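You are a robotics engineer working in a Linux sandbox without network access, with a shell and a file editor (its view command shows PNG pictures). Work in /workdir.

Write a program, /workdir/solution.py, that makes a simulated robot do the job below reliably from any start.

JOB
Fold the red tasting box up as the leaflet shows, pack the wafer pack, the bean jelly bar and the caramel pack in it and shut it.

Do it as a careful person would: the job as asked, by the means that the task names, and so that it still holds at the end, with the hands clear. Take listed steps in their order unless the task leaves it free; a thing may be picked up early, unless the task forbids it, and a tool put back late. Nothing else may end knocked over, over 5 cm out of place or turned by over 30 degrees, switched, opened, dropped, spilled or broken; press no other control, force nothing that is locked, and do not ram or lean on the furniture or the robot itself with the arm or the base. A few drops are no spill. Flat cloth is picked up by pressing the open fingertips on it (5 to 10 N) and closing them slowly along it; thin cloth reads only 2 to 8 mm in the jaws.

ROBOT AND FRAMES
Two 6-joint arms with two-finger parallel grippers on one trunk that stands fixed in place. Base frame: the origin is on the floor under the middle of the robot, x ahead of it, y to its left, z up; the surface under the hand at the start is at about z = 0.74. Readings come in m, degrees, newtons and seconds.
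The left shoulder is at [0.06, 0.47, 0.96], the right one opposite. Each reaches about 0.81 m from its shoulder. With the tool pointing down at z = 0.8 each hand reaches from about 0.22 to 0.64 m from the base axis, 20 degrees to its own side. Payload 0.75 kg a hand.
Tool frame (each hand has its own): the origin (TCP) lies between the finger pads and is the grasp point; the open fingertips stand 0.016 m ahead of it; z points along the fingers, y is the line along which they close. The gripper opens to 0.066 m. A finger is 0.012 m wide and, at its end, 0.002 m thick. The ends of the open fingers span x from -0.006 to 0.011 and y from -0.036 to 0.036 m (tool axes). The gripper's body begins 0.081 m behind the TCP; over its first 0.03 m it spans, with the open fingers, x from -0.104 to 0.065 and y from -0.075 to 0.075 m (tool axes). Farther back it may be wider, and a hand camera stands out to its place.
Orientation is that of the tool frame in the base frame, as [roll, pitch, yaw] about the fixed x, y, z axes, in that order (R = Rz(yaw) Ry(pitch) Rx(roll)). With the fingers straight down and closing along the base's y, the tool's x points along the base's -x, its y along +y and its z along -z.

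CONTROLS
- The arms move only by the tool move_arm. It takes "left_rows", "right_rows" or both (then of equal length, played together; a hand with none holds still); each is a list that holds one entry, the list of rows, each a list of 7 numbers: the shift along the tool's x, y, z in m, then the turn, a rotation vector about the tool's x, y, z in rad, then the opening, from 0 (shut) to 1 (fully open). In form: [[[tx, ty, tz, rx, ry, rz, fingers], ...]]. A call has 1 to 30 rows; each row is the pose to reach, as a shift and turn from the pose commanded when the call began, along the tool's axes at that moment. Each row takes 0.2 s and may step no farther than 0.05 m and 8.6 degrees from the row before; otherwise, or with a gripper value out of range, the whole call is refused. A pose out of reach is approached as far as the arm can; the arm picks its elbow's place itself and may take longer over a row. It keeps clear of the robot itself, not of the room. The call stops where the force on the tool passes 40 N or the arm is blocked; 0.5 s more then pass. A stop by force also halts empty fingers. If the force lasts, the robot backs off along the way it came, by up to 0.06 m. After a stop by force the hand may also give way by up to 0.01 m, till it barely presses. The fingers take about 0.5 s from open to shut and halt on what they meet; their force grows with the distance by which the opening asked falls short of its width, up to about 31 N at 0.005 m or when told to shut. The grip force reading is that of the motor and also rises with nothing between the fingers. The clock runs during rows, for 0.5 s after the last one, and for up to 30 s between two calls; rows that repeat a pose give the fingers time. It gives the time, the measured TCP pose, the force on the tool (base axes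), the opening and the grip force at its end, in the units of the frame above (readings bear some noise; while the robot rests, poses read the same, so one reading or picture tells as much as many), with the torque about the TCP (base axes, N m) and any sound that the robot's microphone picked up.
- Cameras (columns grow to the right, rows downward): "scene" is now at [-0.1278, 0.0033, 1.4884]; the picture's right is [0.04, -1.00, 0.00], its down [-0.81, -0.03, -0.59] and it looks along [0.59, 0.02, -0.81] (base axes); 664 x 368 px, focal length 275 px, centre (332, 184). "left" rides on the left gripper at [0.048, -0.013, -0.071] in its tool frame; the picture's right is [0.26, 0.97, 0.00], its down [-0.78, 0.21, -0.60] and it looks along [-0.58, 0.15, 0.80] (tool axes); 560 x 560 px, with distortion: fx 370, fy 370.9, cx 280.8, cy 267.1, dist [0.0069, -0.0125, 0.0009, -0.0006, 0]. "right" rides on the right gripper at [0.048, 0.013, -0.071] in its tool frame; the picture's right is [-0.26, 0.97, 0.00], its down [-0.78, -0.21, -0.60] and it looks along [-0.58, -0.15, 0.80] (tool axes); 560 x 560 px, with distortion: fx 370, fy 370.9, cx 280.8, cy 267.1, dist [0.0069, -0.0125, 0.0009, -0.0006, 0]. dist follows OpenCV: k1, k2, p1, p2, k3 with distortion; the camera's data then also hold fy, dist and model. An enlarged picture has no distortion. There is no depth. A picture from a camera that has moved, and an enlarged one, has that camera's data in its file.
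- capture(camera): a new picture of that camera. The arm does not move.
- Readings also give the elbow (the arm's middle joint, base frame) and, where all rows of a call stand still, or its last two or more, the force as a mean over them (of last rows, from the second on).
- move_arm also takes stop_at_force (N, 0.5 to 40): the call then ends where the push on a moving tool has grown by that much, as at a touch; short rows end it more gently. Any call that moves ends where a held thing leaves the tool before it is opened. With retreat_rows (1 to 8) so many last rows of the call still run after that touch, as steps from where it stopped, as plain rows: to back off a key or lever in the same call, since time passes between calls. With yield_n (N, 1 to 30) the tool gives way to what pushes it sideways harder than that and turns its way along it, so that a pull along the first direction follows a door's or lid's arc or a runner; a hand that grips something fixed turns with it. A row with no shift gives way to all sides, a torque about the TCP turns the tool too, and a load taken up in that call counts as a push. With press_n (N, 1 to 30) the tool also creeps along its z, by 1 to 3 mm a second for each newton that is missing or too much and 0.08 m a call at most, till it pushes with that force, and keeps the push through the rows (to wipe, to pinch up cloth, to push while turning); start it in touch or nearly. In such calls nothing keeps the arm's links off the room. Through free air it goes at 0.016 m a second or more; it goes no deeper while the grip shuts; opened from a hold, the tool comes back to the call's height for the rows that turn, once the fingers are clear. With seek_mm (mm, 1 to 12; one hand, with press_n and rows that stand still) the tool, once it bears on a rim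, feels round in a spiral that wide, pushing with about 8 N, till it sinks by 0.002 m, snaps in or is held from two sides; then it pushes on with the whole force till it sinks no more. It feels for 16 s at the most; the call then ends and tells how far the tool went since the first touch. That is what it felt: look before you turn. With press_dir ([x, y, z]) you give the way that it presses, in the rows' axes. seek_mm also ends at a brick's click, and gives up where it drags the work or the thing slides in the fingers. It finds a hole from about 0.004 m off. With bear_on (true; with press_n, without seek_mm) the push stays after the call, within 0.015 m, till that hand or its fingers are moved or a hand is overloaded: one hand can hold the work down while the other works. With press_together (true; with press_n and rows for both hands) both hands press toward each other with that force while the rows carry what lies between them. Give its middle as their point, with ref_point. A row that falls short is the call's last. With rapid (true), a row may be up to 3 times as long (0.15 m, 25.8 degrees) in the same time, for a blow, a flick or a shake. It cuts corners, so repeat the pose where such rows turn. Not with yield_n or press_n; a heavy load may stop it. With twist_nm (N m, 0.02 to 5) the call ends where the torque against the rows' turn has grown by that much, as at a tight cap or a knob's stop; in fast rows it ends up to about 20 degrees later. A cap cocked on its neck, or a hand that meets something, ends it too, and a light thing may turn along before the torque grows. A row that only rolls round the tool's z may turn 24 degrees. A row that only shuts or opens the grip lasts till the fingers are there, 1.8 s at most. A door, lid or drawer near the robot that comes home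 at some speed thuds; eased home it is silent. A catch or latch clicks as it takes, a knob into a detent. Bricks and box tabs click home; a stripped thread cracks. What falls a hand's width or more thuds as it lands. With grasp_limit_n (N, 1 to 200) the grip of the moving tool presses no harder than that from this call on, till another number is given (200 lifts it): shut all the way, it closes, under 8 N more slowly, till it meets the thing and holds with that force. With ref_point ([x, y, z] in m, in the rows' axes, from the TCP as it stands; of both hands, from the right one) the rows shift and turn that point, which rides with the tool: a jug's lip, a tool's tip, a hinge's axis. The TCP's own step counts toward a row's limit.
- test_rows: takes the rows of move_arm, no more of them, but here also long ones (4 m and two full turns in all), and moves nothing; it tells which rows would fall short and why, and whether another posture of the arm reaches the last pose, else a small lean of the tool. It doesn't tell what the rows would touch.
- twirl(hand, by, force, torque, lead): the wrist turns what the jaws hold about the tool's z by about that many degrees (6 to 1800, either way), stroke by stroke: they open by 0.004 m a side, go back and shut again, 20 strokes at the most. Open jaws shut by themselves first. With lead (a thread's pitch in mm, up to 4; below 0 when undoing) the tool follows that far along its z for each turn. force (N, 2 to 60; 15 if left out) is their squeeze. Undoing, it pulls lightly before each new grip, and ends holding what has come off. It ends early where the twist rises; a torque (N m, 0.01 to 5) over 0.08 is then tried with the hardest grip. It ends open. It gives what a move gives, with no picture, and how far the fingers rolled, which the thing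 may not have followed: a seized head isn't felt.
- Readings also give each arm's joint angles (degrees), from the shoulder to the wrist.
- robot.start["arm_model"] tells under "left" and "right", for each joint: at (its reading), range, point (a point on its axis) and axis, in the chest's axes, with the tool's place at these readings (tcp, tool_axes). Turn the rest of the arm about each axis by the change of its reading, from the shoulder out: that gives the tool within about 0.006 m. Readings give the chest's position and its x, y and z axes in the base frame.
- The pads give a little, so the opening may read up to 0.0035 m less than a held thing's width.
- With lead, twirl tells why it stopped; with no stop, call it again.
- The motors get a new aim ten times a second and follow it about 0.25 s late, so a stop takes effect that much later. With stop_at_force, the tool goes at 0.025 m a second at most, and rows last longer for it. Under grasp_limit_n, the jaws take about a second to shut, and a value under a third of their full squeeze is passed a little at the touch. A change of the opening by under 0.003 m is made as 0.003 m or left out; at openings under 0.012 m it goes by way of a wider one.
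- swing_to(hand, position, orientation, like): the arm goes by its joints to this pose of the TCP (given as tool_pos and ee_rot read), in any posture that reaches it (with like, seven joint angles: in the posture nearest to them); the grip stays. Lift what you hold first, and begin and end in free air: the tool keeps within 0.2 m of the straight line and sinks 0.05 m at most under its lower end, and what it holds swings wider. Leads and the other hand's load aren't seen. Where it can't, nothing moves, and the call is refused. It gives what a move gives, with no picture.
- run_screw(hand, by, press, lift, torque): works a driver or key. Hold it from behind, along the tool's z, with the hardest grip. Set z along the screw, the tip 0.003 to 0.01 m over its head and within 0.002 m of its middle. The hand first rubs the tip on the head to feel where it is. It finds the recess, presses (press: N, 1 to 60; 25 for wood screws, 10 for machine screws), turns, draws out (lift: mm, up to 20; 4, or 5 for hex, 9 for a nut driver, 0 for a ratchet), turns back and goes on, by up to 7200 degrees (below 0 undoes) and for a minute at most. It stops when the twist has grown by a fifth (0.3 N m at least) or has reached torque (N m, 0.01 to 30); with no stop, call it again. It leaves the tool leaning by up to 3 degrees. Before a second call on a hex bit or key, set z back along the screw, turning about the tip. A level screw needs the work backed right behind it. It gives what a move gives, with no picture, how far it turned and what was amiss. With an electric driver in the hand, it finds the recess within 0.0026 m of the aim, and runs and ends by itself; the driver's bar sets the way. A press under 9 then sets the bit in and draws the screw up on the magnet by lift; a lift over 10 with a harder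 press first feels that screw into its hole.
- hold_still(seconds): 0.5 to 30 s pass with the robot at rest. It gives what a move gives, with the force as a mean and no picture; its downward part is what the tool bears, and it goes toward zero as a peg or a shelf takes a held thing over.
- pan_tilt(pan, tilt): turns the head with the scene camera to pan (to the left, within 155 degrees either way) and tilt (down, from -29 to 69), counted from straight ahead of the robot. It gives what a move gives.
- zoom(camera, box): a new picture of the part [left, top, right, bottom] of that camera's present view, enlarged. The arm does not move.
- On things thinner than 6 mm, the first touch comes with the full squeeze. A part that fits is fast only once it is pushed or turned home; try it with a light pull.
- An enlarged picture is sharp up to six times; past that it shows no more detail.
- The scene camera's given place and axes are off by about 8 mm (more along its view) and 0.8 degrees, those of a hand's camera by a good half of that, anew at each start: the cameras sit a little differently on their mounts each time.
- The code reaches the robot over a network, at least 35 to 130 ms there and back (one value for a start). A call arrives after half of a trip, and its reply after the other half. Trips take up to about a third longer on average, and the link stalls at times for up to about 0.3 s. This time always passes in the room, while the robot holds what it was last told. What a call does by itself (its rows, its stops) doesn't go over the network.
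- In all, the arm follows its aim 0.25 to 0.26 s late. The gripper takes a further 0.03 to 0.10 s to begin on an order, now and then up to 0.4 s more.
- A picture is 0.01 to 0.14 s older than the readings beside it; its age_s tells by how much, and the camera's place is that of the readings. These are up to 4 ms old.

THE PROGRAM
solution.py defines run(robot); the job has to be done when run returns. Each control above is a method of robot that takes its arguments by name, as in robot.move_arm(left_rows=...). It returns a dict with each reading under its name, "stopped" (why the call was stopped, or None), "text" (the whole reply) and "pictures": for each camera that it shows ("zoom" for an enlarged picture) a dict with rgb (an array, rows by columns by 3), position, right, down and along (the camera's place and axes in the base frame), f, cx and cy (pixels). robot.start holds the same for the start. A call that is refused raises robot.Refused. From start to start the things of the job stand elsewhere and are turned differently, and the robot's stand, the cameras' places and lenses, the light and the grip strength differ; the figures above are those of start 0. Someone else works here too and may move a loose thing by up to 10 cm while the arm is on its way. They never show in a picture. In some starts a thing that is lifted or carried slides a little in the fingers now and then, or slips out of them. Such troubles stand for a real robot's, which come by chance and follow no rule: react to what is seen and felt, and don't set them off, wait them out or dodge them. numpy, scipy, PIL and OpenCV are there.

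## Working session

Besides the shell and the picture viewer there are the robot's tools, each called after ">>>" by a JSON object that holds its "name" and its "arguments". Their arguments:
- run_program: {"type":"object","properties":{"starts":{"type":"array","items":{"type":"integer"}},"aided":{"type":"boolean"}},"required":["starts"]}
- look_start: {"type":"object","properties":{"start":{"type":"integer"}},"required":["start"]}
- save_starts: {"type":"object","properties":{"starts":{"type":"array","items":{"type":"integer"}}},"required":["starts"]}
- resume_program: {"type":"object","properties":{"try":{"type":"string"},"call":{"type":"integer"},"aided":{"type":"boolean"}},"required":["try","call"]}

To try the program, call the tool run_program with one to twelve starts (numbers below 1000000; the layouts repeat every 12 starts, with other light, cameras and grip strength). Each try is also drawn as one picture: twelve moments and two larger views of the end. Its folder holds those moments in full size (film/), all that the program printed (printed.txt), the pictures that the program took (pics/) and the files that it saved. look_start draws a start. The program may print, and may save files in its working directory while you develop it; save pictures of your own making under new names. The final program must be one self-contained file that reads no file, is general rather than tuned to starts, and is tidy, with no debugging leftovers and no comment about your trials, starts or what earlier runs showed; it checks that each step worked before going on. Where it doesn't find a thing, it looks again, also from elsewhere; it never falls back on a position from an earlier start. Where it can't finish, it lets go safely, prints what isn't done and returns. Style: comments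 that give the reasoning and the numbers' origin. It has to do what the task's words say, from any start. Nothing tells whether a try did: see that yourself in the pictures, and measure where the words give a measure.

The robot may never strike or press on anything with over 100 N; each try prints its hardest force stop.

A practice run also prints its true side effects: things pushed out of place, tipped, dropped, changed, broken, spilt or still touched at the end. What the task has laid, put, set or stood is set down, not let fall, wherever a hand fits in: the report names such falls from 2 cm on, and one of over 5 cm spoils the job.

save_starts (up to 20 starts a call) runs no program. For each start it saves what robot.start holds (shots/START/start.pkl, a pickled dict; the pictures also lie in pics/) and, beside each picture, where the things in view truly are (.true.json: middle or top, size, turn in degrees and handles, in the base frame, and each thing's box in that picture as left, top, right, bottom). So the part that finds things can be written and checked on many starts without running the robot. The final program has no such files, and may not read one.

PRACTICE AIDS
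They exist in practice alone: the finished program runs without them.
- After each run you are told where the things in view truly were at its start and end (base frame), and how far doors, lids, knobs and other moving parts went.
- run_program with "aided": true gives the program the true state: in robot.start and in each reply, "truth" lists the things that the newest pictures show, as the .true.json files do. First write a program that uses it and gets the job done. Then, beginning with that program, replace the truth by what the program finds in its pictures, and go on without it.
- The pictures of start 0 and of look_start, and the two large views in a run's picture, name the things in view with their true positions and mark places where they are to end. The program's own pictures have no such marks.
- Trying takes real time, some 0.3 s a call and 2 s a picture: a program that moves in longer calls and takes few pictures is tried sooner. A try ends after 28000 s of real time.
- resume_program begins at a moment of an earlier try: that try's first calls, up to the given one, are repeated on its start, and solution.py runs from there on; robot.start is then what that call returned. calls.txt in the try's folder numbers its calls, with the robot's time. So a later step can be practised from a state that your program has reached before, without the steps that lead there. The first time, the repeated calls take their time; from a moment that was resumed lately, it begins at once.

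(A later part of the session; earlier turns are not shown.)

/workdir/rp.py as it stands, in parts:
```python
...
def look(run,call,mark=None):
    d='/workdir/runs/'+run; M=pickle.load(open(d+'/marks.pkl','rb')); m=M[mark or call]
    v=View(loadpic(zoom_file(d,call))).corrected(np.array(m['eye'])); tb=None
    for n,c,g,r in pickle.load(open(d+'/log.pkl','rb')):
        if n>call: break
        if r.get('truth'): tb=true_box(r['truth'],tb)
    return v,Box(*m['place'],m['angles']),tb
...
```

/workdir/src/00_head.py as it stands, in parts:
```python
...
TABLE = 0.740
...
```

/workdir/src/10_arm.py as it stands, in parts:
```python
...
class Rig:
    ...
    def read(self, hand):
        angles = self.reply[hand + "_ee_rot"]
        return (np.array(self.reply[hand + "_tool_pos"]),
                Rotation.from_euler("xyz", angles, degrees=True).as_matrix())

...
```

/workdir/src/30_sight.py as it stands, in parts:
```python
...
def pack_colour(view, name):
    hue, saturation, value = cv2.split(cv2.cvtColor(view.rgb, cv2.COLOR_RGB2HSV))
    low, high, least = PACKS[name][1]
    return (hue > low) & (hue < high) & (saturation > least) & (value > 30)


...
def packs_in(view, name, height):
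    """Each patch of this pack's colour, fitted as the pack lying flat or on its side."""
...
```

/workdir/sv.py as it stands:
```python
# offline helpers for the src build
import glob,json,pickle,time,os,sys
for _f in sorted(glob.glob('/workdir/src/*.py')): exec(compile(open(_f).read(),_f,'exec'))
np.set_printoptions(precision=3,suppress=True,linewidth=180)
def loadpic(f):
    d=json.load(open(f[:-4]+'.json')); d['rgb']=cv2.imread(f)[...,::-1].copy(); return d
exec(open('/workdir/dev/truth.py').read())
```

>>> {"name": "run_program", "arguments": {"starts": [102,103,104,105,106,107,110,112,108,109], "aided": true}}

```text
start 102: the program ran to its end; ended at 1016 s after 515 calls; force stops 0; side effects: none; picture: runs/060_start102/film.png
truly, at the start (base frame, m): red tasting box middle [0.391, 0.013, 0.741], turned -5.0 degrees; wafer pack middle [0.538, -0.281, 0.75], turned 23.0 degrees; red tasting box inside top [0.391, 0.015, 0.743], turned -5.0 degrees; bean jelly bar middle [0.369, -0.228, 0.75], turned -17.0 degrees; caramel pack middle [0.39, 0.425, 0.749], turned 25.0 degrees; red tasting box left back ear middle [0.284, 0.128, 0.741], turned to 0.0 degrees (shut 90.0, open 0.0); red tasting box back wall middle [0.399, 0.119, 0.741], turned to -0.0 degrees (shut 90.0, open 0.0); red tasting box left lid wing middle [0.302, 0.231, 0.741], turned to 0.0 degrees (shut 90.0, open 0.0); red tasting box lid middle [0.408, 0.22, 0.741], turned to 0.0 degrees (shut 90.0, open 0.0); red tasting box left side middle [0.275, 0.023, 0.741], turned to 0.0 degrees (shut 90.0, open 0.0); red tasting box inner wall middle [0.378, -0.148, 0.741], turned to 0.0 degrees (shut 90.0, open 0.0); red tasting box wall top middle [0.38, -0.121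, 0.741], turned to -0.0 degrees (shut 90.0, open 0.0); red tasting box left front ear middle [0.266, -0.084, 0.741], turned to -0.0 degrees (shut 90.0, open 0.0); red tasting box front wall middle [0.382, -0.093, 0.741], turned to -0.0 degrees (shut 90.0, open 0.0); red tasting box right back ear middle [0.515, 0.109, 0.741], turned to 0.0 degrees (shut 90.0, open 0.0); red tasting box lid flap middle [0.416, 0.316, 0.741], turned to 0.0 degrees (shut 90.0, open 0.0)
truly, at the end (base frame, m): red tasting box middle [0.378, 0.011, 0.741], turned 2.0 degrees; red tasting box inside top [0.378, 0.013, 0.743], turned 2.0 degrees; bean jelly bar middle [0.373, 0.019, 0.753], turned 93.0 degrees; short divider middle [0.307, -0.47, 0.762], turned -90.0 degrees; short divider middle [0.343, -0.47, 0.762], turned -90.0 degrees; short divider middle [0.379, -0.47, 0.762], turned -90.0 degrees; short divider stand middle [0.343, -0.47, 0.748], turned -90.0 degrees; clear cover middle [0.52, -0.47, 0.775], turned -90.0 degrees; long divider middle [0.317, -0.76, 0.762], turned -90.0 degrees; long divider middle [0.353, -0.76, 0.762], turned -90.0 degrees; long divider stand middle [0.335, -0.76, 0.748], turned -90.0 degrees; red tasting box wall top middle [0.382, -0.067, 0.791], turned to 79.5 degrees (shut 90.0, open 0.0); red tasting box left front ear middle [0.319, -0.07, 0.766], turned to 89.6 degrees (shut 90.0, open 0.0); wooden gift tray middle [0.5, -0.76, 0.757], turned -90.0 degrees; red tasting box left back ear middle [0.311, 0.087, 0.766], turned to 89.6 degrees (shut 90.0, open 0.0)
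truly, parts that move: red tasting box left back ear turns from 90 (shut) to 0 (open) degrees: 0 at the start, -31.6 to 146.5 on the way, 89.6 at the end; red tasting box back wall turns from 90 (shut) to 0 (open) degrees: -0 at the start, -1.9 to 90.5 on the way, 89.7 at the end; red tasting box left lid wing turns from 90 (shut) to 0 (open) degrees: 0 at the start, 0 to 157.2 on the way, 89.4 at the end; red tasting box lid turns from 90 (shut) to 0 (open) degrees: 0 at the start, -2.5 to 92.8 on the way, 92.8 at the end; red tasting box left side turns from 90 (shut) to 0 (open) degrees: 0 at the start, 0 to 147.5 on the way, 89.8 at the end; red tasting box inner wall turns from 90 (shut) to 0 (open) degrees: 0 at the start, 0 to 111.2 on the way, 99.5 at the end; red tasting box wall top turns from 90 (shut) to 0 (open) degrees: -0 at the start, -0.2 to 98 on the way, 79.5 at the end; red tasting box left front ear turns from 90 (shut) to 0 (open) degrees: -0 at the start, -31.6 to 146.6 on the way, 89.6 at the end
put_in: the wafer pack has been moved; looking again
The box is folded, packed and shut.
extra: {'put_in': 4}

start 103: the program ran to its end; ended at 860 s after 467 calls; force stops 0; side effects: none; picture: runs/060_start103/film.png
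truly, at the start (base frame, m): red tasting box middle [0.435, 0.021, 0.741], turned 18.0 degrees; wafer pack middle [0.709, -0.142, 0.75], turned 9.0 degrees; red tasting box inside top [0.434, 0.023, 0.743], turned 18.0 degrees; bean jelly bar middle [0.45, -0.267, 0.75], turned 6.0 degrees; caramel pack middle [0.437, 0.456, 0.749], turned 37.0 degrees; red tasting box back wall middle [0.401, 0.122, 0.741], turned to -0.0 degrees (shut 90.0, open 0.0); red tasting box lid middle [0.37, 0.218, 0.741], turned to -0.0 degrees (shut 90.0, open 0.0); red tasting box left back ear middle [0.291, 0.086, 0.741], turned to 0.0 degrees (shut 90.0, open 0.0); red tasting box right back ear middle [0.512, 0.158, 0.741], turned to 0.0 degrees (shut 90.0, open 0.0); red tasting box left lid wing middle [0.268, 0.188, 0.741], turned to 0.0 degrees (shut 90.0, open 0.0); red tasting box right lid wing middle [0.469, 0.254, 0.741], turned to 0.0 degrees (shut 90.0, open 0.0); red tasting box lid flap middle [0.339, 0.31, 0.741], turned to 0.0 degrees (shut 90.0, open 0.0); red tasting box left side middle [0.324, -0.015, 0.741], turned to 0.0 degrees (shut 90.0, open 0.0); red tasting box right side middle [0.545, 0.058, 0.741], turned to 0.0 degrees (shut 90.0, open 0.0); red tasting box front wall middle [0.468, -0.08, 0.741], turned to -0.0 degrees (shut 90.0, open 0.0); red tasting box left front ear middle [0.358, -0.117, 0.741], turned to -0.0 degrees (shut 90.0, open 0.0)
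truly, at the end (base frame, m): red tasting box middle [0.377, 0.008, 0.741], turned -1.0 degrees; wafer pack middle [0.337, 0.009, 0.753], turned 86.0 degrees; red tasting box inside top [0.377, 0.009, 0.743], turned -1.0 degrees; bean jelly bar middle [0.45, -0.267, 0.75], turned 6.0 degrees; caramel pack middle [0.437, 0.456, 0.749], turned 37.0 degrees; short divider middle [0.357, -0.47, 0.762], turned -90.0 degrees; short divider middle [0.393, -0.47, 0.762], turned -90.0 degrees; red tasting box lid flap middle [0.382, 0.242, 0.885], turned to 69.0 degrees (shut 90.0, open 0.0); short divider stand middle [0.393, -0.47, 0.748], turned -90.0 degrees; short divider middle [0.429, -0.47, 0.762], turned -90.0 degrees; red tasting box left lid wing middle [0.294, 0.181, 0.836], turned to 89.8 degrees (shut 90.0, open 0.0); red tasting box lid middle [0.381, 0.188, 0.819], turned to -0.2 degrees (shut 90.0, open 0.0); clear cover middle [0.57, -0.47, 0.775], turned -90.0 degrees; red tasting box right lid wing middle [0.468, 0.177, 0.836], turned to 91.0 degrees (shut 90.0, open 0.0); long divider middle [0.367, -0.76, 0.762], turned -90.0 degrees; long divider middle [0.403, -0.76, 0.762], turned -90.0 degrees
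truly, parts that move: red tasting box back wall turns from 90 (shut) to 0 (open) degrees: -0 at the start, -1.9 to 48.1 on the way, 38.2 at the end; red tasting box lid turns from 90 (shut) to 0 (open) degrees: -0 at the start, -1.5 to 6.5 on the way, -0.2 at the end; red tasting box left back ear turns from 90 (shut) to 0 (open) degrees: 0 at the start, -33.2 to 147.2 on the way, 87.1 at the end; red tasting box right back ear turns from 90 (shut) to 0 (open) degrees: 0 at the start, -32.4 to 146.1 on the way, 86.5 at the end; red tasting box left lid wing turns from 90 (shut) to 0 (open) degrees: 0 at the start, -0.1 to 156.9 on the way, 89.8 at the end; red tasting box right lid wing turns from 90 (shut) to 0 (open) degrees: 0 at the start, 0 to 152.6 on the way, 91 at the end; red tasting box lid flap turns from 90 (shut) to 0 (open) degrees: 0 at the start, -11 to 127 on the way, 69 at the end; red tasting box left side turns from 90 (shut) to 0 (open) degrees: 0 at the start, 0 to 147.9 on the way, 89.6 at the end
put_in: the bean jelly bar is not in sight; looking again
put_in: the bean jelly bar is not in sight; looking again
put_in: the bean jelly bar is not in sight; looking again
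put_in: the bean jelly bar is not in sight; looking again
put_in: the bean jelly bar is not in sight; looking again
Stopped: packing the bean jelly bar has not worked. Not done: packing, shutting.
extra: {'shift': 5, 'put_in': 6}

start 104: the program ran to its end; ended at 999 s after 505 calls; force stops 0; side effects: none; picture: runs/060_start104/film.png
truly, at the start (base frame, m): red tasting box middle [0.419, 0.088, 0.741], turned 32.0 degrees; wafer pack middle [0.517, -0.252, 0.75], turned 23.0 degrees; red tasting box inside top [0.418, 0.09, 0.743], turned 32.0 degrees; bean jelly bar middle [0.332, -0.246, 0.75], turned 10.0 degrees; caramel pack middle [0.497, 0.413, 0.749], turned 17.0 degrees; red tasting box left front ear middle [0.378, -0.064, 0.741], turned to -0.0 degrees (shut 90.0, open 0.0); red tasting box left side middle [0.321, 0.026, 0.741], turned to 0.0 degrees (shut 90.0, open 0.0); red tasting box wall top middle [0.49, -0.025, 0.741], turned to -0.0 degrees (shut 90.0, open 0.0); red tasting box front wall middle [0.476, -0.002, 0.741], turned to -0.0 degrees (shut 90.0, open 0.0); red tasting box inner wall middle [0.505, -0.048, 0.741], turned to -0.0 degrees (shut 90.0, open 0.0); red tasting box left back ear middle [0.264, 0.116, 0.741], turned to 0.0 degrees (shut 90.0, open 0.0); red tasting box left lid wing middle [0.217, 0.21, 0.741], turned to 0.0 degrees (shut 90.0, open 0.0); red tasting box back wall middle [0.362, 0.178, 0.741], turned to -0.0 degrees (shut 90.0, open 0.0); red tasting box lid middle [0.308, 0.264, 0.741], turned to -0.0 degrees (shut 90.0, open 0.0); red tasting box right front ear middle [0.574, 0.059, 0.741], turned to -0.0 degrees (shut 90.0, open 0.0); red tasting box right back ear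 middle [0.461, 0.24, 0.741], turned to 0.0 degrees (shut 90.0, open 0.0)
truly, at the end (base frame, m): red tasting box middle [0.385, 0.012, 0.741], turned 1.0 degrees; red tasting box inside top [0.385, 0.013, 0.743], turned 1.0 degrees; bean jelly bar middle [0.38, 0.017, 0.753], turned 90.0 degrees; short divider middle [0.307, -0.47, 0.762], turned -90.0 degrees; short divider middle [0.343, -0.47, 0.762], turned -90.0 degrees; short divider middle [0.379, -0.47, 0.762], turned -90.0 degrees; short divider stand middle [0.343, -0.47, 0.748], turned -90.0 degrees; clear cover middle [0.52, -0.47, 0.775], turned -90.0 degrees; long divider middle [0.317, -0.76, 0.762], turned -90.0 degrees; long divider middle [0.353, -0.76, 0.762], turned -90.0 degrees; long divider stand middle [0.335, -0.76, 0.748], turned -90.0 degrees; wooden gift tray middle [0.5, -0.76, 0.757], turned -90.0 degrees; red tasting box left back ear middle [0.32, 0.09, 0.766], turned to 89.4 degrees (shut 90.0, open 0.0); red tasting box wall top middle [0.385, -0.067, 0.791], turned to 80.6 degrees (shut 90.0, open 0.0); red tasting box back wall middle [0.384, 0.094, 0.766], turned to 87.6 degrees (shut 90.0, open 0.0)
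truly, parts that move: red tasting box left front ear turns from 90 (shut) to 0 (open) degrees: -0 at the start, -50 to 145.1 on the way, 89.6 at the end; red tasting box left side turns from 90 (shut) to 0 (open) degrees: 0 at the start, 0 to 152.1 on the way, 89.8 at the end; red tasting box wall top turns from 90 (shut) to 0 (open) degrees: -0 at the start, -0.2 to 97.3 on the way, 80.6 at the end; red tasting box front wall turns from 90 (shut) to 0 (open) degrees: -0 at the start, -0.1 to 90.6 on the way, 89.5 at the end; red tasting box inner wall turns from 90 (shut) to 0 (open) degrees: -0 at the start, -0.2 to 111.2 on the way, 98.5 at the end; red tasting box left back ear turns from 90 (shut) to 0 (open) degrees: 0 at the start, -50 to 147 on the way, 89.4 at the end; red tasting box left lid wing turns from 90 (shut) to 0 (open) degrees: 0 at the start, 0 to 157.4 on the way, 90 at the end; red tasting box back wall turns from 90 (shut) to 0 (open) degrees: -0 at the start, -2.1 to 90.5 on the way, 87.6 at the end
The box is folded, packed and shut.
extra: {}

start 105: the program ran to its end; ended at 969 s after 517 calls; force stops 0; side effects: none; picture: runs/060_start105/film.png
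truly, at the start (base frame, m): red tasting box middle [0.445, -0.009, 0.741], turned -15.0 degrees; wafer pack middle [0.523, -0.274, 0.75], turned 7.0 degrees; red tasting box inside top [0.445, -0.007, 0.743], turned -15.0 degrees; bean jelly bar middle [0.37, -0.279, 0.75], turned -1.0 degrees; caramel pack middle [0.372, 0.453, 0.749], turned -5.0 degrees; red tasting box inner wall middle [0.402, -0.165, 0.741], turned to 0.0 degrees (shut 90.0, open 0.0); red tasting box wall top middle [0.409, -0.138, 0.741], turned to -0.0 degrees (shut 90.0, open 0.0); red tasting box front wall middle [0.416, -0.111, 0.741], turned to -0.0 degrees (shut 90.0, open 0.0); red tasting box left back ear middle [0.361, 0.124, 0.741], turned to 0.0 degrees (shut 90.0, open 0.0); red tasting box left front ear middle [0.304, -0.082, 0.741], turned to -0.0 degrees (shut 90.0, open 0.0); red tasting box left side middle [0.333, 0.022, 0.741], turned to 0.0 degrees (shut 90.0, open 0.0); red tasting box left lid wing middle [0.398, 0.222, 0.741], turned to 0.0 degrees (shut 90.0, open 0.0); red tasting box right front ear middle [0.528, -0.143, 0.741], turned to -0.0 degrees (shut 90.0, open 0.0); red tasting box back wall middle [0.473, 0.094, 0.741], turned to -0.0 degrees (shut 90.0, open 0.0); red tasting box lid middle [0.5, 0.191, 0.741], turned to 0.0 degrees (shut 90.0, open 0.0); red tasting box right side middle [0.557, -0.04, 0.741], turned to 0.0 degrees (shut 90.0, open 0.0)
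truly, at the end (base frame, m): red tasting box middle [0.374, 0.012, 0.741], turned 0.0 degrees; red tasting box inside top [0.374, 0.014, 0.743], turned 0.0 degrees; caramel pack middle [0.416, 0.018, 0.752], turned -90.0 degrees; short divider middle [0.307, -0.47, 0.762], turned -90.0 degrees; short divider middle [0.343, -0.47, 0.762], turned -90.0 degrees; short divider middle [0.379, -0.47, 0.762], turned -90.0 degrees; short divider stand middle [0.343, -0.47, 0.748], turned -90.0 degrees; clear cover middle [0.52, -0.47, 0.775], turned -90.0 degrees; long divider middle [0.317, -0.76, 0.762], turned -90.0 degrees; long divider middle [0.353, -0.76, 0.762], turned -90.0 degrees; long divider stand middle [0.335, -0.76, 0.748], turned -90.0 degrees; red tasting box wall top middle [0.374, -0.066, 0.791], turned to 81.2 degrees (shut 90.0, open 0.0); wooden gift tray middle [0.5, -0.76, 0.757], turned -90.0 degrees; red tasting box left back ear middle [0.309, 0.09, 0.766], turned to 89.4 degrees (shut 90.0, open 0.0); red tasting box back wall middle [0.373, 0.095, 0.766], turned to 87.9 degrees (shut 90.0, open 0.0)
truly, parts that move: red tasting box inner wall turns from 90 (shut) to 0 (open) degrees: 0 at the start, -0.4 to 107.9 on the way, 97.8 at the end; red tasting box wall top turns from 90 (shut) to 0 (open) degrees: -0 at the start, -0.1 to 97.3 on the way, 81.2 at the end; red tasting box front wall turns from 90 (shut) to 0 (open) degrees: -0 at the start, -0.1 to 90.6 on the way, 89.5 at the end; red tasting box left back ear turns from 90 (shut) to 0 (open) degrees: 0 at the start, -27.9 to 147 on the way, 89.4 at the end; red tasting box left front ear turns from 90 (shut) to 0 (open) degrees: -0 at the start, -27.9 to 145.7 on the way, 89.6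 at the end; red tasting box left side turns from 90 (shut) to 0 (open) degrees: 0 at the start, 0 to 146.7 on the way, 89.6 at the end; red tasting box left lid wing turns from 90 (shut) to 0 (open) degrees: 0 at the start, 0 to 160.1 on the way, 90.1 at the end; red tasting box right front ear turns from 90 (shut) to 0 (open) degrees: -0 at the start, -31.5 to 146.9 on the way, 89.6 at the end
The box is folded, packed and shut.
extra: {'shift': 5}

start 106: the program ran to its end; ended at 1026 s after 516 calls; force stops 0; side effects: none; picture: runs/060_start106/film.png
truly, at the start (base frame, m): red tasting box middle [0.43, 0.036, 0.741], turned 25.0 degrees; wafer pack middle [0.533, -0.28, 0.75], turned -17.0 degrees; red tasting box inside top [0.429, 0.037, 0.743], turned 25.0 degrees; bean jelly bar middle [0.342, -0.262, 0.75], turned -19.0 degrees; caramel pack middle [0.52, 0.376, 0.749], turned 20.0 degrees; red tasting box back wall middle [0.384, 0.132, 0.741], turned to -0.0 degrees (shut 90.0, open 0.0); red tasting box lid middle [0.341, 0.223, 0.741], turned to -0.0 degrees (shut 90.0, open 0.0); red tasting box right back ear middle [0.489, 0.181, 0.741], turned to 0.0 degrees (shut 90.0, open 0.0); red tasting box right lid wing middle [0.436, 0.271, 0.741], turned to 0.0 degrees (shut 90.0, open 0.0); red tasting box left back ear middle [0.28, 0.081, 0.741], turned to 0.0 degrees (shut 90.0, open 0.0); red tasting box left lid wing middle [0.244, 0.18, 0.741], turned to 0.0 degrees (shut 90.0, open 0.0); red tasting box lid flap middle [0.3, 0.31, 0.741], turned to 0.0 degrees (shut 90.0, open 0.0); red tasting box right side middle [0.535, 0.085, 0.741], turned to 0.0 degrees (shut 90.0, open 0.0); red tasting box left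 side middle [0.325, -0.014, 0.741], turned to 0.0 degrees (shut 90.0, open 0.0); red tasting box front wall middle [0.475, -0.061, 0.741], turned to -0.0 degrees (shut 90.0, open 0.0); red tasting box left front ear middle [0.371, -0.111, 0.741], turned to -0.0 degrees (shut 90.0, open 0.0)
truly, at the end (base frame, m): red tasting box middle [0.386, 0.006, 0.741], turned 1.0 degrees; red tasting box inside top [0.385, 0.008, 0.743], turned 1.0 degrees; bean jelly bar middle [0.379, 0.013, 0.753], turned 91.0 degrees; short divider middle [0.307, -0.47, 0.762], turned -90.0 degrees; short divider middle [0.343, -0.47, 0.762], turned -90.0 degrees; short divider middle [0.379, -0.47, 0.762], turned -90.0 degrees; short divider stand middle [0.343, -0.47, 0.748], turned -90.0 degrees; clear cover middle [0.52, -0.47, 0.775], turned -90.0 degrees; long divider middle [0.317, -0.76, 0.762], turned -90.0 degrees; long divider middle [0.353, -0.76, 0.762], turned -90.0 degrees; long divider stand middle [0.335, -0.76, 0.748], turned -90.0 degrees; red tasting box wall top middle [0.387, -0.072, 0.791], turned to 84.6 degrees (shut 90.0, open 0.0); wooden gift tray middle [0.5, -0.76, 0.757], turned -90.0 degrees; red tasting box left front ear middle [0.324, -0.073, 0.766], turned to 89.6 degrees (shut 90.0, open 0.0)
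truly, parts that move: red tasting box back wall turns from 90 (shut) to 0 (open) degrees: -0 at the start, -2.2 to 90.5 on the way, 87.5 at the end; red tasting box lid turns from 90 (shut) to 0 (open) degrees: -0 at the start, -3.1 to 93.7 on the way, 93.4 at the end; red tasting box right back ear turns from 90 (shut) to 0 (open) degrees: 0 at the start, -36.9 to 146.5 on the way, 89.4 at the end; red tasting box right lid wing turns from 90 (shut) to 0 (open) degrees: 0 at the start, 0 to 151.2 on the way, 90.1 at the end; red tasting box left back ear turns from 90 (shut) to 0 (open) degrees: 0 at the start, -32.7 to 146.7 on the way, 89.4 at the end; red tasting box left lid wing turns from 90 (shut) to 0 (open) degrees: 0 at the start, -0.4 to 157.5 on the way, 89.8 at the end; red tasting box lid flap turns from 90 (shut) to 0 (open) degrees: 0 at the start, -10.1 to 127.4 on the way, 86.4 at the end; red tasting box right side turns from 90 (shut) to 0 (open) degrees: 0 at the start, 0 to 148.8 on the way, 89.7 at the end
The box is folded, packed and shut.
extra: {'shift': 5}

start 107: the program ran to its end; ended at 994 s after 507 calls; force stops 0; side effects: none; picture: runs/060_start107/film.png
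truly, at the start (base frame, m): red tasting box middle [0.374, 0.034, 0.741], turned 0.0 degrees; wafer pack middle [0.477, -0.251, 0.75], turned -28.0 degrees; red tasting box inside top [0.374, 0.035, 0.743], turned 0.0 degrees; bean jelly bar middle [0.335, -0.228, 0.75], turned -2.0 degrees; caramel pack middle [0.374, 0.477, 0.749], turned 28.0 degrees; red tasting box inner wall middle [0.373, -0.128, 0.741], turned to 0.0 degrees (shut 90.0, open 0.0); red tasting box wall top middle [0.373, -0.101, 0.741], turned to -0.0 degrees (shut 90.0, open 0.0); red tasting box back wall middle [0.375, 0.14, 0.741], turned to -0.0 degrees (shut 90.0, open 0.0); red tasting box front wall middle [0.374, -0.073, 0.741], turned to -0.0 degrees (shut 90.0, open 0.0); red tasting box left back ear middle [0.259, 0.14, 0.741], turned to 0.0 degrees (shut 90.0, open 0.0); red tasting box left side middle [0.258, 0.034, 0.741], turned to 0.0 degrees (shut 90.0, open 0.0); red tasting box lid middle [0.376, 0.241, 0.741], turned to 0.0 degrees (shut 90.0, open 0.0); red tasting box right front ear middle [0.49, -0.075, 0.741], turned to -0.0 degrees (shut 90.0, open 0.0); red tasting box left lid wing middle [0.27, 0.245, 0.741], turned to 0.0 degrees (shut 90.0, open 0.0); red tasting box left front ear middle [0.258, -0.073, 0.741], turned to -0.0 degrees (shut 90.0, open 0.0); red tasting box right back ear middle [0.491, 0.138, 0.741], turned to 0.0 degrees (shut 90.0, open 0.0)
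truly, at the end (base frame, m): red tasting box middle [0.372, 0.011, 0.741], turned 3.0 degrees; wafer pack middle [0.321, 0.012, 0.753], turned 92.0 degrees; red tasting box inside top [0.372, 0.012, 0.743], turned 3.0 degrees; bean jelly bar middle [0.369, 0.018, 0.753], turned 94.0 degrees; short divider middle [0.307, -0.47, 0.762], turned -90.0 degrees; short divider middle [0.343, -0.47, 0.762], turned -90.0 degrees; short divider middle [0.379, -0.47, 0.762], turned -90.0 degrees; short divider stand middle [0.343, -0.47, 0.748], turned -90.0 degrees; clear cover middle [0.52, -0.47, 0.775], turned -90.0 degrees; long divider middle [0.317, -0.76, 0.762], turned -90.0 degrees; long divider middle [0.353, -0.76, 0.762], turned -90.0 degrees; long divider stand middle [0.335, -0.76, 0.748], turned -90.0 degrees; red tasting box wall top middle [0.376, -0.068, 0.791], turned to 80.7 degrees (shut 90.0, open 0.0); red tasting box left front ear middle [0.314, -0.071, 0.766], turned to 89.6 degrees (shut 90.0, open 0.0); wooden gift tray middle [0.5, -0.76, 0.757], turned -90.0 degrees
truly, parts that move: red tasting box inner wall turns from 90 (shut) to 0 (open) degrees: 0 at the start, 0 to 111.6 on the way, 98.3 at the end; red tasting box wall top turns from 90 (shut) to 0 (open) degrees: -0 at the start, -0.3 to 97.4 on the way, 80.7 at the end; red tasting box back wall turns from 90 (shut) to 0 (open) degrees: -0 at the start, -2 to 90.5 on the way, 89 at the end; red tasting box front wall turns from 90 (shut) to 0 (open) degrees: -0 at the start, -0.1 to 90.5 on the way, 89.5 at the end; red tasting box left back ear turns from 90 (shut) to 0 (open) degrees: 0 at the start, -55.5 to 146.6 on the way, 89.5 at the end; red tasting box left side turns from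 90 (shut) to 0 (open) degrees: 0 at the start, 0 to 153.7 on the way, 89.9 at the end; red tasting box lid turns from 90 (shut) to 0 (open) degrees: 0 at the start, -4.2 to 93.5 on the way, 93.5 at the end; red tasting box right front ear turns from 90 (shut) to 0 (open) degrees: -0 at the start, -35.5 to 147.1 on the way, 89.6 at the end
The box is folded, packed and shut.
extra: {}

start 110: the program ran to its end; ended at 1030 s after 527 calls; force stops 0; side effects: none; picture: runs/060_start110/film.png
truly, at the start (base frame, m): red tasting box middle [0.452, 0.099, 0.741], turned 0.0 degrees; wafer pack middle [0.537, -0.266, 0.75], turned 5.0 degrees; red tasting box inside top [0.452, 0.1, 0.743], turned 0.0 degrees; bean jelly bar middle [0.379, -0.227, 0.75], turned -17.0 degrees; caramel pack middle [0.451, 0.53, 0.749], turned 34.0 degrees; red tasting box left back ear middle [0.336, 0.204, 0.741], turned to 0.0 degrees (shut 90.0, open 0.0); red tasting box left lid wing middle [0.345, 0.309, 0.741], turned to 0.0 degrees (shut 90.0, open 0.0); red tasting box left front ear middle [0.336, -0.009, 0.741], turned to -0.0 degrees (shut 90.0, open 0.0); red tasting box back wall middle [0.451, 0.205, 0.741], turned to -0.0 degrees (shut 90.0, open 0.0); red tasting box inner wall middle [0.452, -0.063, 0.741], turned to 0.0 degrees (shut 90.0, open 0.0); red tasting box left side middle [0.335, 0.098, 0.741], turned to 0.0 degrees (shut 90.0, open 0.0); red tasting box lid middle [0.451, 0.306, 0.741], turned to 0.0 degrees (shut 90.0, open 0.0); red tasting box wall top middle [0.452, -0.036, 0.741], turned to -0.0 degrees (shut 90.0, open 0.0); red tasting box front wall middle [0.452, -0.008, 0.741], turned to -0.0 degrees (shut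 90.0, open 0.0); red tasting box lid flap middle [0.451, 0.402, 0.741], turned to 0.0 degrees (shut 90.0, open 0.0); red tasting box right back ear middle [0.567, 0.205, 0.741], turned to 0.0 degrees (shut 90.0, open 0.0)
truly, at the end (base frame, m): red tasting box middle [0.388, 0.002, 0.741], turned 0.0 degrees; caramel pack middle [0.429, 0.006, 0.752], turned -89.0 degrees; short divider middle [0.307, -0.47, 0.762], turned -90.0 degrees; short divider middle [0.343, -0.47, 0.762], turned -90.0 degrees; short divider middle [0.379, -0.47, 0.762], turned -90.0 degrees; short divider stand middle [0.343, -0.47, 0.748], turned -90.0 degrees; clear cover middle [0.52, -0.47, 0.775], turned -90.0 degrees; long divider middle [0.317, -0.76, 0.762], turned -90.0 degrees; long divider middle [0.353, -0.76, 0.762], turned -90.0 degrees; long divider stand middle [0.335, -0.76, 0.748], turned -90.0 degrees; red tasting box wall top middle [0.389, -0.077, 0.791], turned to 79.9 degrees (shut 90.0, open 0.0); wooden gift tray middle [0.5, -0.76, 0.757], turned -90.0 degrees; red tasting box front wall middle [0.389, -0.08, 0.766], turned to 89.5 degrees (shut 90.0, open 0.0)
truly, parts that move: red tasting box left back ear turns from 90 (shut) to 0 (open) degrees: 0 at the start, -29.3 to 146.9 on the way, 89.6 at the end; red tasting box left lid wing turns from 90 (shut) to 0 (open) degrees: 0 at the start, -0.2 to 159.6 on the way, 89.8 at the end; red tasting box left front ear turns from 90 (shut) to 0 (open) degrees: -0 at the start, -29.4 to 146.7 on the way, 89.6 at the end; red tasting box back wall turns from 90 (shut) to 0 (open) degrees: -0 at the start, -2.2 to 90.5 on the way, 90 at the end; red tasting box inner wall turns from 90 (shut) to 0 (open) degrees: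 0 at the start, 0 to 109.2 on the way, 99.1 at the end; red tasting box left side turns from 90 (shut) to 0 (open) degrees: 0 at the start, 0 to 147 on the way, 89.5 at the end; red tasting box lid turns from 90 (shut) to 0 (open) degrees: 0 at the start, -0.9 to 92.5 on the way, 92.5 at the end; red tasting box wall top turns from 90 (shut) to 0 (open) degrees: -0 at the start, -0.1 to 97.5 on the way, 79.9 at the end
The box is folded, packed and shut.
extra: {'shift': 6}

start 112: the program ran to its end; ended at 984 s after 507 calls; force stops 0; side effects: none; picture: runs/060_start112/film.png
truly, at the start (base frame, m): red tasting box middle [0.427, 0.09, 0.741], turned 20.0 degrees; wafer pack middle [0.466, -0.214, 0.75], turned 3.0 degrees; red tasting box inside top [0.426, 0.092, 0.743], turned 20.0 degrees; bean jelly bar middle [0.321, -0.263, 0.75], turned 3.0 degrees; caramel pack middle [0.577, 0.488, 0.749], turned 0.0 degrees; red tasting box back wall middle [0.391, 0.19, 0.741], turned to -0.0 degrees (shut 90.0, open 0.0); red tasting box lid middle [0.357, 0.285, 0.741], turned to 0.0 degrees (shut 90.0, open 0.0); red tasting box left front ear middle [0.354, -0.05, 0.741], turned to -0.0 degrees (shut 90.0, open 0.0); red tasting box left lid wing middle [0.256, 0.252, 0.741], turned to 0.0 degrees (shut 90.0, open 0.0); red tasting box left back ear middle [0.282, 0.15, 0.741], turned to 0.0 degrees (shut 90.0, open 0.0); red tasting box right lid wing middle [0.455, 0.324, 0.741], turned to 0.0 degrees (shut 90.0, open 0.0); red tasting box right back ear middle [0.5, 0.229, 0.741], turned to 0.0 degrees (shut 90.0, open 0.0); red tasting box lid flap middle [0.324, 0.376, 0.741], turned to 0.0 degrees (shut 90.0, open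 0.0); red tasting box inner wall middle [0.482, -0.062, 0.741], turned to 0.0 degrees (shut 90.0, open 0.0); red tasting box wall top middle [0.472, -0.036, 0.741], turned to -0.0 degrees (shut 90.0, open 0.0); red tasting box left side middle [0.318, 0.051, 0.741], turned to 0.0 degrees (shut 90.0, open 0.0)
truly, at the end (base frame, m): red tasting box middle [0.387, 0.007, 0.741], turned 1.0 degrees; bean jelly bar middle [0.381, 0.012, 0.753], turned 91.0 degrees; short divider middle [0.307, -0.47, 0.762], turned -90.0 degrees; short divider middle [0.343, -0.47, 0.762], turned -90.0 degrees; short divider middle [0.379, -0.47, 0.762], turned -90.0 degrees; short divider stand middle [0.343, -0.47, 0.748], turned -90.0 degrees; clear cover middle [0.52, -0.47, 0.775], turned -90.0 degrees; long divider middle [0.317, -0.76, 0.762], turned -90.0 degrees; long divider middle [0.353, -0.76, 0.762], turned -90.0 degrees; long divider stand middle [0.335, -0.76, 0.748], turned -90.0 degrees; red tasting box wall top middle [0.388, -0.072, 0.791], turned to 80.9 degrees (shut 90.0, open 0.0); wooden gift tray middle [0.5, -0.76, 0.757], turned -90.0 degrees; red tasting box left front ear middle [0.326, -0.073, 0.766], turned to 89.6 degrees (shut 90.0, open 0.0); red tasting box left back ear middle [0.321, 0.084, 0.766], turned to 89.4 degrees (shut 90.0, open 0.0)
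truly, parts that move: red tasting box back wall turns from 90 (shut) to 0 (open) degrees: -0 at the start, -2.2 to 90.5 on the way, 87.6 at the end; red tasting box lid turns from 90 (shut) to 0 (open) degrees: 0 at the start, -3.3 to 95 on the way, 94.9 at the end; red tasting box left front ear turns from 90 (shut) to 0 (open) degrees: -0 at the start, -67.1 to 146.8 on the way, 89.6 at the end; red tasting box left lid wing turns from 90 (shut) to 0 (open) degrees: 0 at the start, 0 to 159.6 on the way, 89.5 at the end; red tasting box left back ear turns from 90 (shut) to 0 (open) degrees: 0 at the start, -67 to 147.3 on the way, 89.4 at the end; red tasting box right lid wing turns from 90 (shut) to 0 (open) degrees: 0 at the start, 0 to 148.5 on the way, 88.1 at the end; red tasting box right back ear turns from 90 (shut) to 0 (open) degrees: 0 at the start, -28.3 to 146.5 on the way, 89.4 at the end; red tasting box lid flap turns from 90 (shut) to 0 (open) degrees: 0 at the start, -9.6 to 126.9 on the way, 84.8 at the end
The box is folded, packed and shut.
extra: {}

start 108: the program ran to its end; ended at 980 s after 505 calls; force stops 0; side effects: none; picture: runs/060_start108/film.png
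truly, at the start (base frame, m): red tasting box middle [0.473, -0.003, 0.741], turned 2.0 degrees; wafer pack middle [0.492, -0.274, 0.75], turned -8.0 degrees; red tasting box inside top [0.473, -0.001, 0.743], turned 2.0 degrees; bean jelly bar middle [0.348, -0.263, 0.75], turned 17.0 degrees; caramel pack middle [0.549, 0.433, 0.749], turned -29.0 degrees; red tasting box left front ear middle [0.36, -0.114, 0.741], turned to -0.0 degrees (shut 90.0, open 0.0); red tasting box inner wall middle [0.478, -0.165, 0.741], turned to 0.0 degrees (shut 90.0, open 0.0); red tasting box wall top middle [0.477, -0.137, 0.741], turned to -0.0 degrees (shut 90.0, open 0.0); red tasting box left back ear middle [0.353, 0.099, 0.741], turned to 0.0 degrees (shut 90.0, open 0.0); red tasting box front wall middle [0.476, -0.109, 0.741], turned to -0.0 degrees (shut 90.0, open 0.0); red tasting box left lid wing middle [0.36, 0.204, 0.741], turned to 0.0 degrees (shut 90.0, open 0.0); red tasting box left side middle [0.356, -0.007, 0.741], turned to 0.0 degrees (shut 90.0, open 0.0); red tasting box back wall middle [0.469, 0.103, 0.741], turned to -0.0 degrees (shut 90.0, open 0.0); red tasting box lid middle [0.466, 0.204, 0.741], turned to 0.0 degrees (shut 90.0, open 0.0); red tasting box right front ear middle [0.592, -0.107, 0.741], turned to -0.0 degrees (shut 90.0, open 0.0); red tasting box lid flap middle [0.463, 0.3, 0.741], turned to 0.0 degrees (shut 90.0, open 0.0)
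truly, at the end (base frame, m): red tasting box middle [0.38, 0.014, 0.741], turned 0.0 degrees; short divider middle [0.307, -0.47, 0.762], turned -90.0 degrees; short divider middle [0.343, -0.47, 0.762], turned -90.0 degrees; short divider middle [0.379, -0.47, 0.762], turned -90.0 degrees; short divider stand middle [0.343, -0.47, 0.748], turned -90.0 degrees; clear cover middle [0.52, -0.47, 0.775], turned -90.0 degrees; long divider middle [0.317, -0.76, 0.762], turned -90.0 degrees; long divider middle [0.353, -0.76, 0.762], turned -90.0 degrees; long divider stand middle [0.335, -0.76, 0.748], turned -90.0 degrees; wooden gift tray middle [0.5, -0.76, 0.757], turned -90.0 degrees; red tasting box left back ear middle [0.316, 0.093, 0.766], turned to 89.5 degrees (shut 90.0, open 0.0); red tasting box wall top middle [0.38, -0.065, 0.791], turned to 80.5 degrees (shut 90.0, open 0.0); red tasting box back wall middle [0.381, 0.096, 0.766], turned to 88.4 degrees (shut 90.0, open 0.0)
truly, parts that move: red tasting box left front ear turns from 90 (shut) to 0 (open) degrees: -0 at the start, -33 to 146.9 on the way, 89.6 at the end; red tasting box inner wall turns from 90 (shut) to 0 (open) degrees: 0 at the start, 0 to 108.8 on the way, 98.5 at the end; red tasting box wall top turns from 90 (shut) to 0 (open) degrees: -0 at the start, -0.1 to 97.4 on the way, 80.5 at the end; red tasting box left back ear turns from 90 (shut) to 0 (open) degrees: 0 at the start, -33 to 146.5 on the way, 89.5 at the end; red tasting box front wall turns from 90 (shut) to 0 (open) degrees: -0 at the start, -0 to 90.5 on the way, 89.5 at the end; red tasting box left lid wing turns from 90 (shut) to 0 (open) degrees: 0 at the start, 0 to 156.8 on the way, 89.6 at the end; red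 tasting box left side turns from 90 (shut) to 0 (open) degrees: 0 at the start, 0 to 147.8 on the way, 89.6 at the end; red tasting box back wall turns from 90 (shut) to 0 (open) degrees: -0 at the start, -1.9 to 90.5 on the way, 88.4 at the end
The box is folded, packed and shut.
extra: {}

start 109: the program ran to its end; ended at 977 s after 510 calls; force stops 0; side effects: none; picture: runs/060_start109/film.png
truly, at the start (base frame, m): red tasting box middle [0.407, -0.027, 0.741], turned -1.0 degrees; wafer pack middle [0.614, -0.233, 0.75], turned -3.0 degrees; red tasting box inside top [0.407, -0.025, 0.743], turned -1.0 degrees; bean jelly bar middle [0.329, -0.254, 0.75], turned -39.0 degrees; caramel pack middle [0.553, 0.384, 0.749], turned 27.0 degrees; red tasting box left back ear middle [0.292, 0.08, 0.741], turned to 0.0 degrees (shut 90.0, open 0.0); red tasting box left side middle [0.291, -0.026, 0.741], turned to 0.0 degrees (shut 90.0, open 0.0); red tasting box left lid wing middle [0.304, 0.185, 0.741], turned to 0.0 degrees (shut 90.0, open 0.0); red tasting box back wall middle [0.408, 0.079, 0.741], turned to -0.0 degrees (shut 90.0, open 0.0); red tasting box left front ear middle [0.29, -0.133, 0.741], turned to -0.0 degrees (shut 90.0, open 0.0); red tasting box lid middle [0.41, 0.18, 0.741], turned to 0.0 degrees (shut 90.0, open 0.0); red tasting box front wall middle [0.406, -0.133, 0.741], turned to -0.0 degrees (shut 90.0, open 0.0); red tasting box wall top middle [0.405, -0.161, 0.741], turned to -0.0 degrees (shut 90.0, open 0.0); red tasting box inner wall middle [0.405, -0.189, 0.741], turned to 0.0 degrees (shut 90.0, open 0.0); red tasting box lid flap middle [0.411, 0.277, 0.741], turned to 0.0 degrees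 (shut 90.0, open 0.0); red tasting box right back ear middle [0.524, 0.077, 0.741], turned to 0.0 degrees (shut 90.0, open 0.0)
truly, at the end (base frame, m): red tasting box middle [0.375, 0.003, 0.741], turned 1.0 degrees; red tasting box inside top [0.375, 0.005, 0.743], turned 1.0 degrees; bean jelly bar middle [0.369, 0.011, 0.753], turned 92.0 degrees; short divider middle [0.307, -0.47, 0.762], turned -90.0 degrees; short divider middle [0.343, -0.47, 0.762], turned -90.0 degrees; short divider middle [0.379, -0.47, 0.762], turned -90.0 degrees; short divider stand middle [0.343, -0.47, 0.748], turned -90.0 degrees; clear cover middle [0.52, -0.47, 0.775], turned -90.0 degrees; long divider middle [0.317, -0.76, 0.762], turned -90.0 degrees; long divider middle [0.353, -0.76, 0.762], turned -90.0 degrees; long divider stand middle [0.335, -0.76, 0.748], turned -90.0 degrees; red tasting box wall top middle [0.376, -0.075, 0.791], turned to 85.5 degrees (shut 90.0, open 0.0); red tasting box left front ear middle [0.314, -0.076, 0.766], turned to 89.6 degrees (shut 90.0, open 0.0); wooden gift tray middle [0.5, -0.76, 0.757], turned -90.0 degrees; red tasting box front wall middle [0.376, -0.079, 0.766], turned to 89.4 degrees (shut 90.0, open 0.0)
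truly, parts that move: red tasting box left back ear turns from 90 (shut) to 0 (open) degrees: 0 at the start, -36.9 to 146.9 on the way, 89.4 at the end; red tasting box left side turns from 90 (shut) to 0 (open) degrees: 0 at the start, 0 to 148.8 on the way, 89.7 at the end; red tasting box left lid wing turns from 90 (shut) to 0 (open) degrees: 0 at the start, 0 to 158.4 on the way, 88.9 at the end; red tasting box back wall turns from 90 (shut) to 0 (open) degrees: -0 at the start, -1.9 to 90.5 on the way, 87.6 at the end; red tasting box left front ear turns from 90 (shut) to 0 (open) degrees: -0 at the start, -37 to 146.1 on the way, 89.6 at the end; red tasting box lid turns from 90 (shut) to 0 (open) degrees: 0 at the start, -1.8 to 95 on the way, 94.9 at the end; red tasting box front wall turns from 90 (shut) to 0 (open) degrees: -0 at the start, -0.1 to 90.5 on the way, 89.4 at the end; red tasting box wall top turns from 90 (shut) to 0 (open) degrees: -0 at the start, -0.1 to 97.4 on the way, 85.5 at the end
The box is folded, packed and shut.
extra: {}
```

```bash
cd /workdir; cp -r src src.bak060; sed -n '/== raise_back/,$p' runs/060_start103/log.txt | grep -v "swing\|park\|^cpu" | cut -c1-150 | head -40; cat pic.py; sed -n '/== put_in/,/== shut/p' runs/060_start102/log.txt | grep -v "park\|^cpu" | cut -c1-150 | head -16
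```

```text
== raise_back ()
427 send<enter L e-3,-1,3 w40.3 g0.0 F7 R e-1,0,0 w29.9 g0.0 F4 | 377,13,-0.5 
428 window<has_moved | 377,13,-0.5 
429 send<grip R e0,0,1 w29.9 g0.0 F4 | 377,13,-0.5 
430 send<grip R e0,0,1 w8.3 g32.5 F4 | 377,13,-0.5 in=100
431 send<grip L e0,1,-3 w40.3 g0.1 F8 | 377,13,-0.5 
432 send<grip L e2,1,-4 w1.9 g32.9 F6 | 377,13,-0.5 nw=91
433 send<bend L e2,3,2 w1.9 g33.3 F20 | 379,-24,1.5 nb=89 lid=6 nw=90
434 wait<bend | 379,-24,1.6 
435 send<bend L e2,0,-1 w1.9 g32.8 F9 | 379,9,-0.5 nb=87 bk=48 lid=2
436 send<release L e3,1,-2 w34.8 g0.0 F6 | 379,13,-0.9 fb=86 lid=-0
437 send<release R e1,0,1 w35.4 g0.0 F5 | 379,13,-0.9 in=99
442 window<zoom | 379,9,-0.4 
## 442 raise_back>382,12,0.1 bk=39 nw=90
== put_in ('wafer pack',)
443 window<zoom | 379,9,-0.4 
444 window<zoom | 379,9,-0.4 
446 send<put_in R e-2,0,-2 w66.0 g0.0 F5 | 379,9,-0.5 
447 window<has_moved | 379,9,-0.5 
448 send<grip R e0,-2,-1 w66.0 g0.1 F8 | 379,9,-0.5 
449 send<grip R e2,-6,-2 w46.6 g5.1 F7 | 379,9,-0.5  | wa711,-146,11,9 be450,-267,10,6 ca437,456,9,37
450 send<put_in R e-2,-4,-11 w46.4 g4.0 F13 | 379,9,-0.5  | wa706,-146,30,5t8 be450,-267,10,6 ca437,456,9,37
451 send<put_in R e0,1,1 w46.4 g4.2 F11 | 379,9,-0.5  | wa344,10,86,86t8 be450,-267,10,6 ca437,456,9,37
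452 window<has_moved | 379,9,-0.5 
453 send<set_down R e2,0,-2 w46.2 g3.8 F3 | 379,9,-0.5  | wa338,9,14,87 be450,-267,10,6 ca437,456,9,37
454 send<set_down R e3,2,2 w52.0 g0.0 F6 | 377,8,-1.3  | wa337,9,13,86 be450,-267,10,6 ca437,456,9,37
457 window<zoom | 377,8,-1.4 
## 457 put_in>380,10,-0.8 
== put_in ('bean jelly bar',)
458 window<zoom | 377,8,-1.4 
459 window<zoom | 377,8,-1.4 
## 459 put_in>380,10,-0.9 
== put_in ('bean jelly bar',)
460 window<zoom | 377,8,-1.4 
461 window<zoom | 377,8,-1.4 
## 461 put_in>380,10,-0.8 
== put_in ('bean jelly bar',)
462 window<zoom | 377,8,-1.4 
463 window<zoom | 377,8,-1.4 
## 463 put_in>380,10,-0.8 
# pic.py RUN_START call...  -> montage of the zoom pictures of these calls
import sys,glob,pickle,cv2,numpy as np
def zoom_file(d,call):
    L=pickle.load(open(d+'/log.pkl','rb')); n=sum(1 for x in L if x[1]=='zoom' and x[0]<=call)
    return sorted(glob.glob(d+'/pics/*zoom.png'),key=lambda f:int(f.split('/')[-1].split('_')[0]))[n-1]
if __name__=='__main__':
    ims=[]
    for a in sys.argv[1:]:
        if '_' in a: d='/workdir/runs/'+a
        else: ims.append(cv2.imread(zoom_file(d,int(a))))
    if len(ims)%2: ims.append(ims[0]*0)
    cv2.imwrite('/tmp/m.png',np.vstack([np.hstack(ims[i:i+2]) for i in range(0,len(ims),2)]))
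== put_in ('wafer pack',)
435 window<zoom | 380,12,2.1 
436 window<zoom | 380,12,2.1 
437 swing<put_in R e0,0,0 w35.3 g0.1 F11 | 381,12,2.3 
438 send<put_in R e0,1,0 w66.0 g0.1 F2 | 381,11,2.3  | wa596,-257,10,23 be369,-228,10,-17 ca390,425,9,25
439 window<has_moved | 381,11,2.3 
440 send<withdraw R e0,0,2 w66.0 g0.0 F6 | 381,11,2.3 
443 window<zoom | 380,12,2.1 
## 443 put_in>382,13,2.2 
== put_in ('wafer pack',)
444 window<zoom | 380,12,2.1 
445 window<zoom | 380,12,2.1 
446 swing<put_in R e-1,0,-1 w66.0 g0.1 F17 | 381,12,2.3 
447 send<put_in R e-2,-1,0 w66.0 g0.0 F4 | 381,12,2.3 
448 window<has_moved | 381,12,2.3 
449 send<grip R e-4,-1,-5 w66.0 g0.0 F18 | 381,12,2.3 
```

```bash
cd /workdir && python3 pic.py 060_start103 458 459 && python3 - <<'E'
exec(open('/workdir/rp.py').read())
for c in (458,459):
    v,b,tb=look('060_start103',c,457)
    for p in packs_in(v,'bean jelly bar',TABLE): print(c,p.foot.round(3),round(p.yaw),p.size,round(p.misfit,2))
m=pack_colour(v,'bean jelly bar'); hsv=cv2.cvtColor(v.rgb,cv2.COLOR_RGB2HSV)
im=cv2.imread('/tmp/m.png'); cv2.imwrite('/tmp/m.png',np.vstack([im,np.hstack([np.dstack([m*255]*3),np.dstack([np.clip(hsv[...,1]*400,0,255)]*3)]).astype(np.uint8)]))
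E
```

```text
(no output)
```

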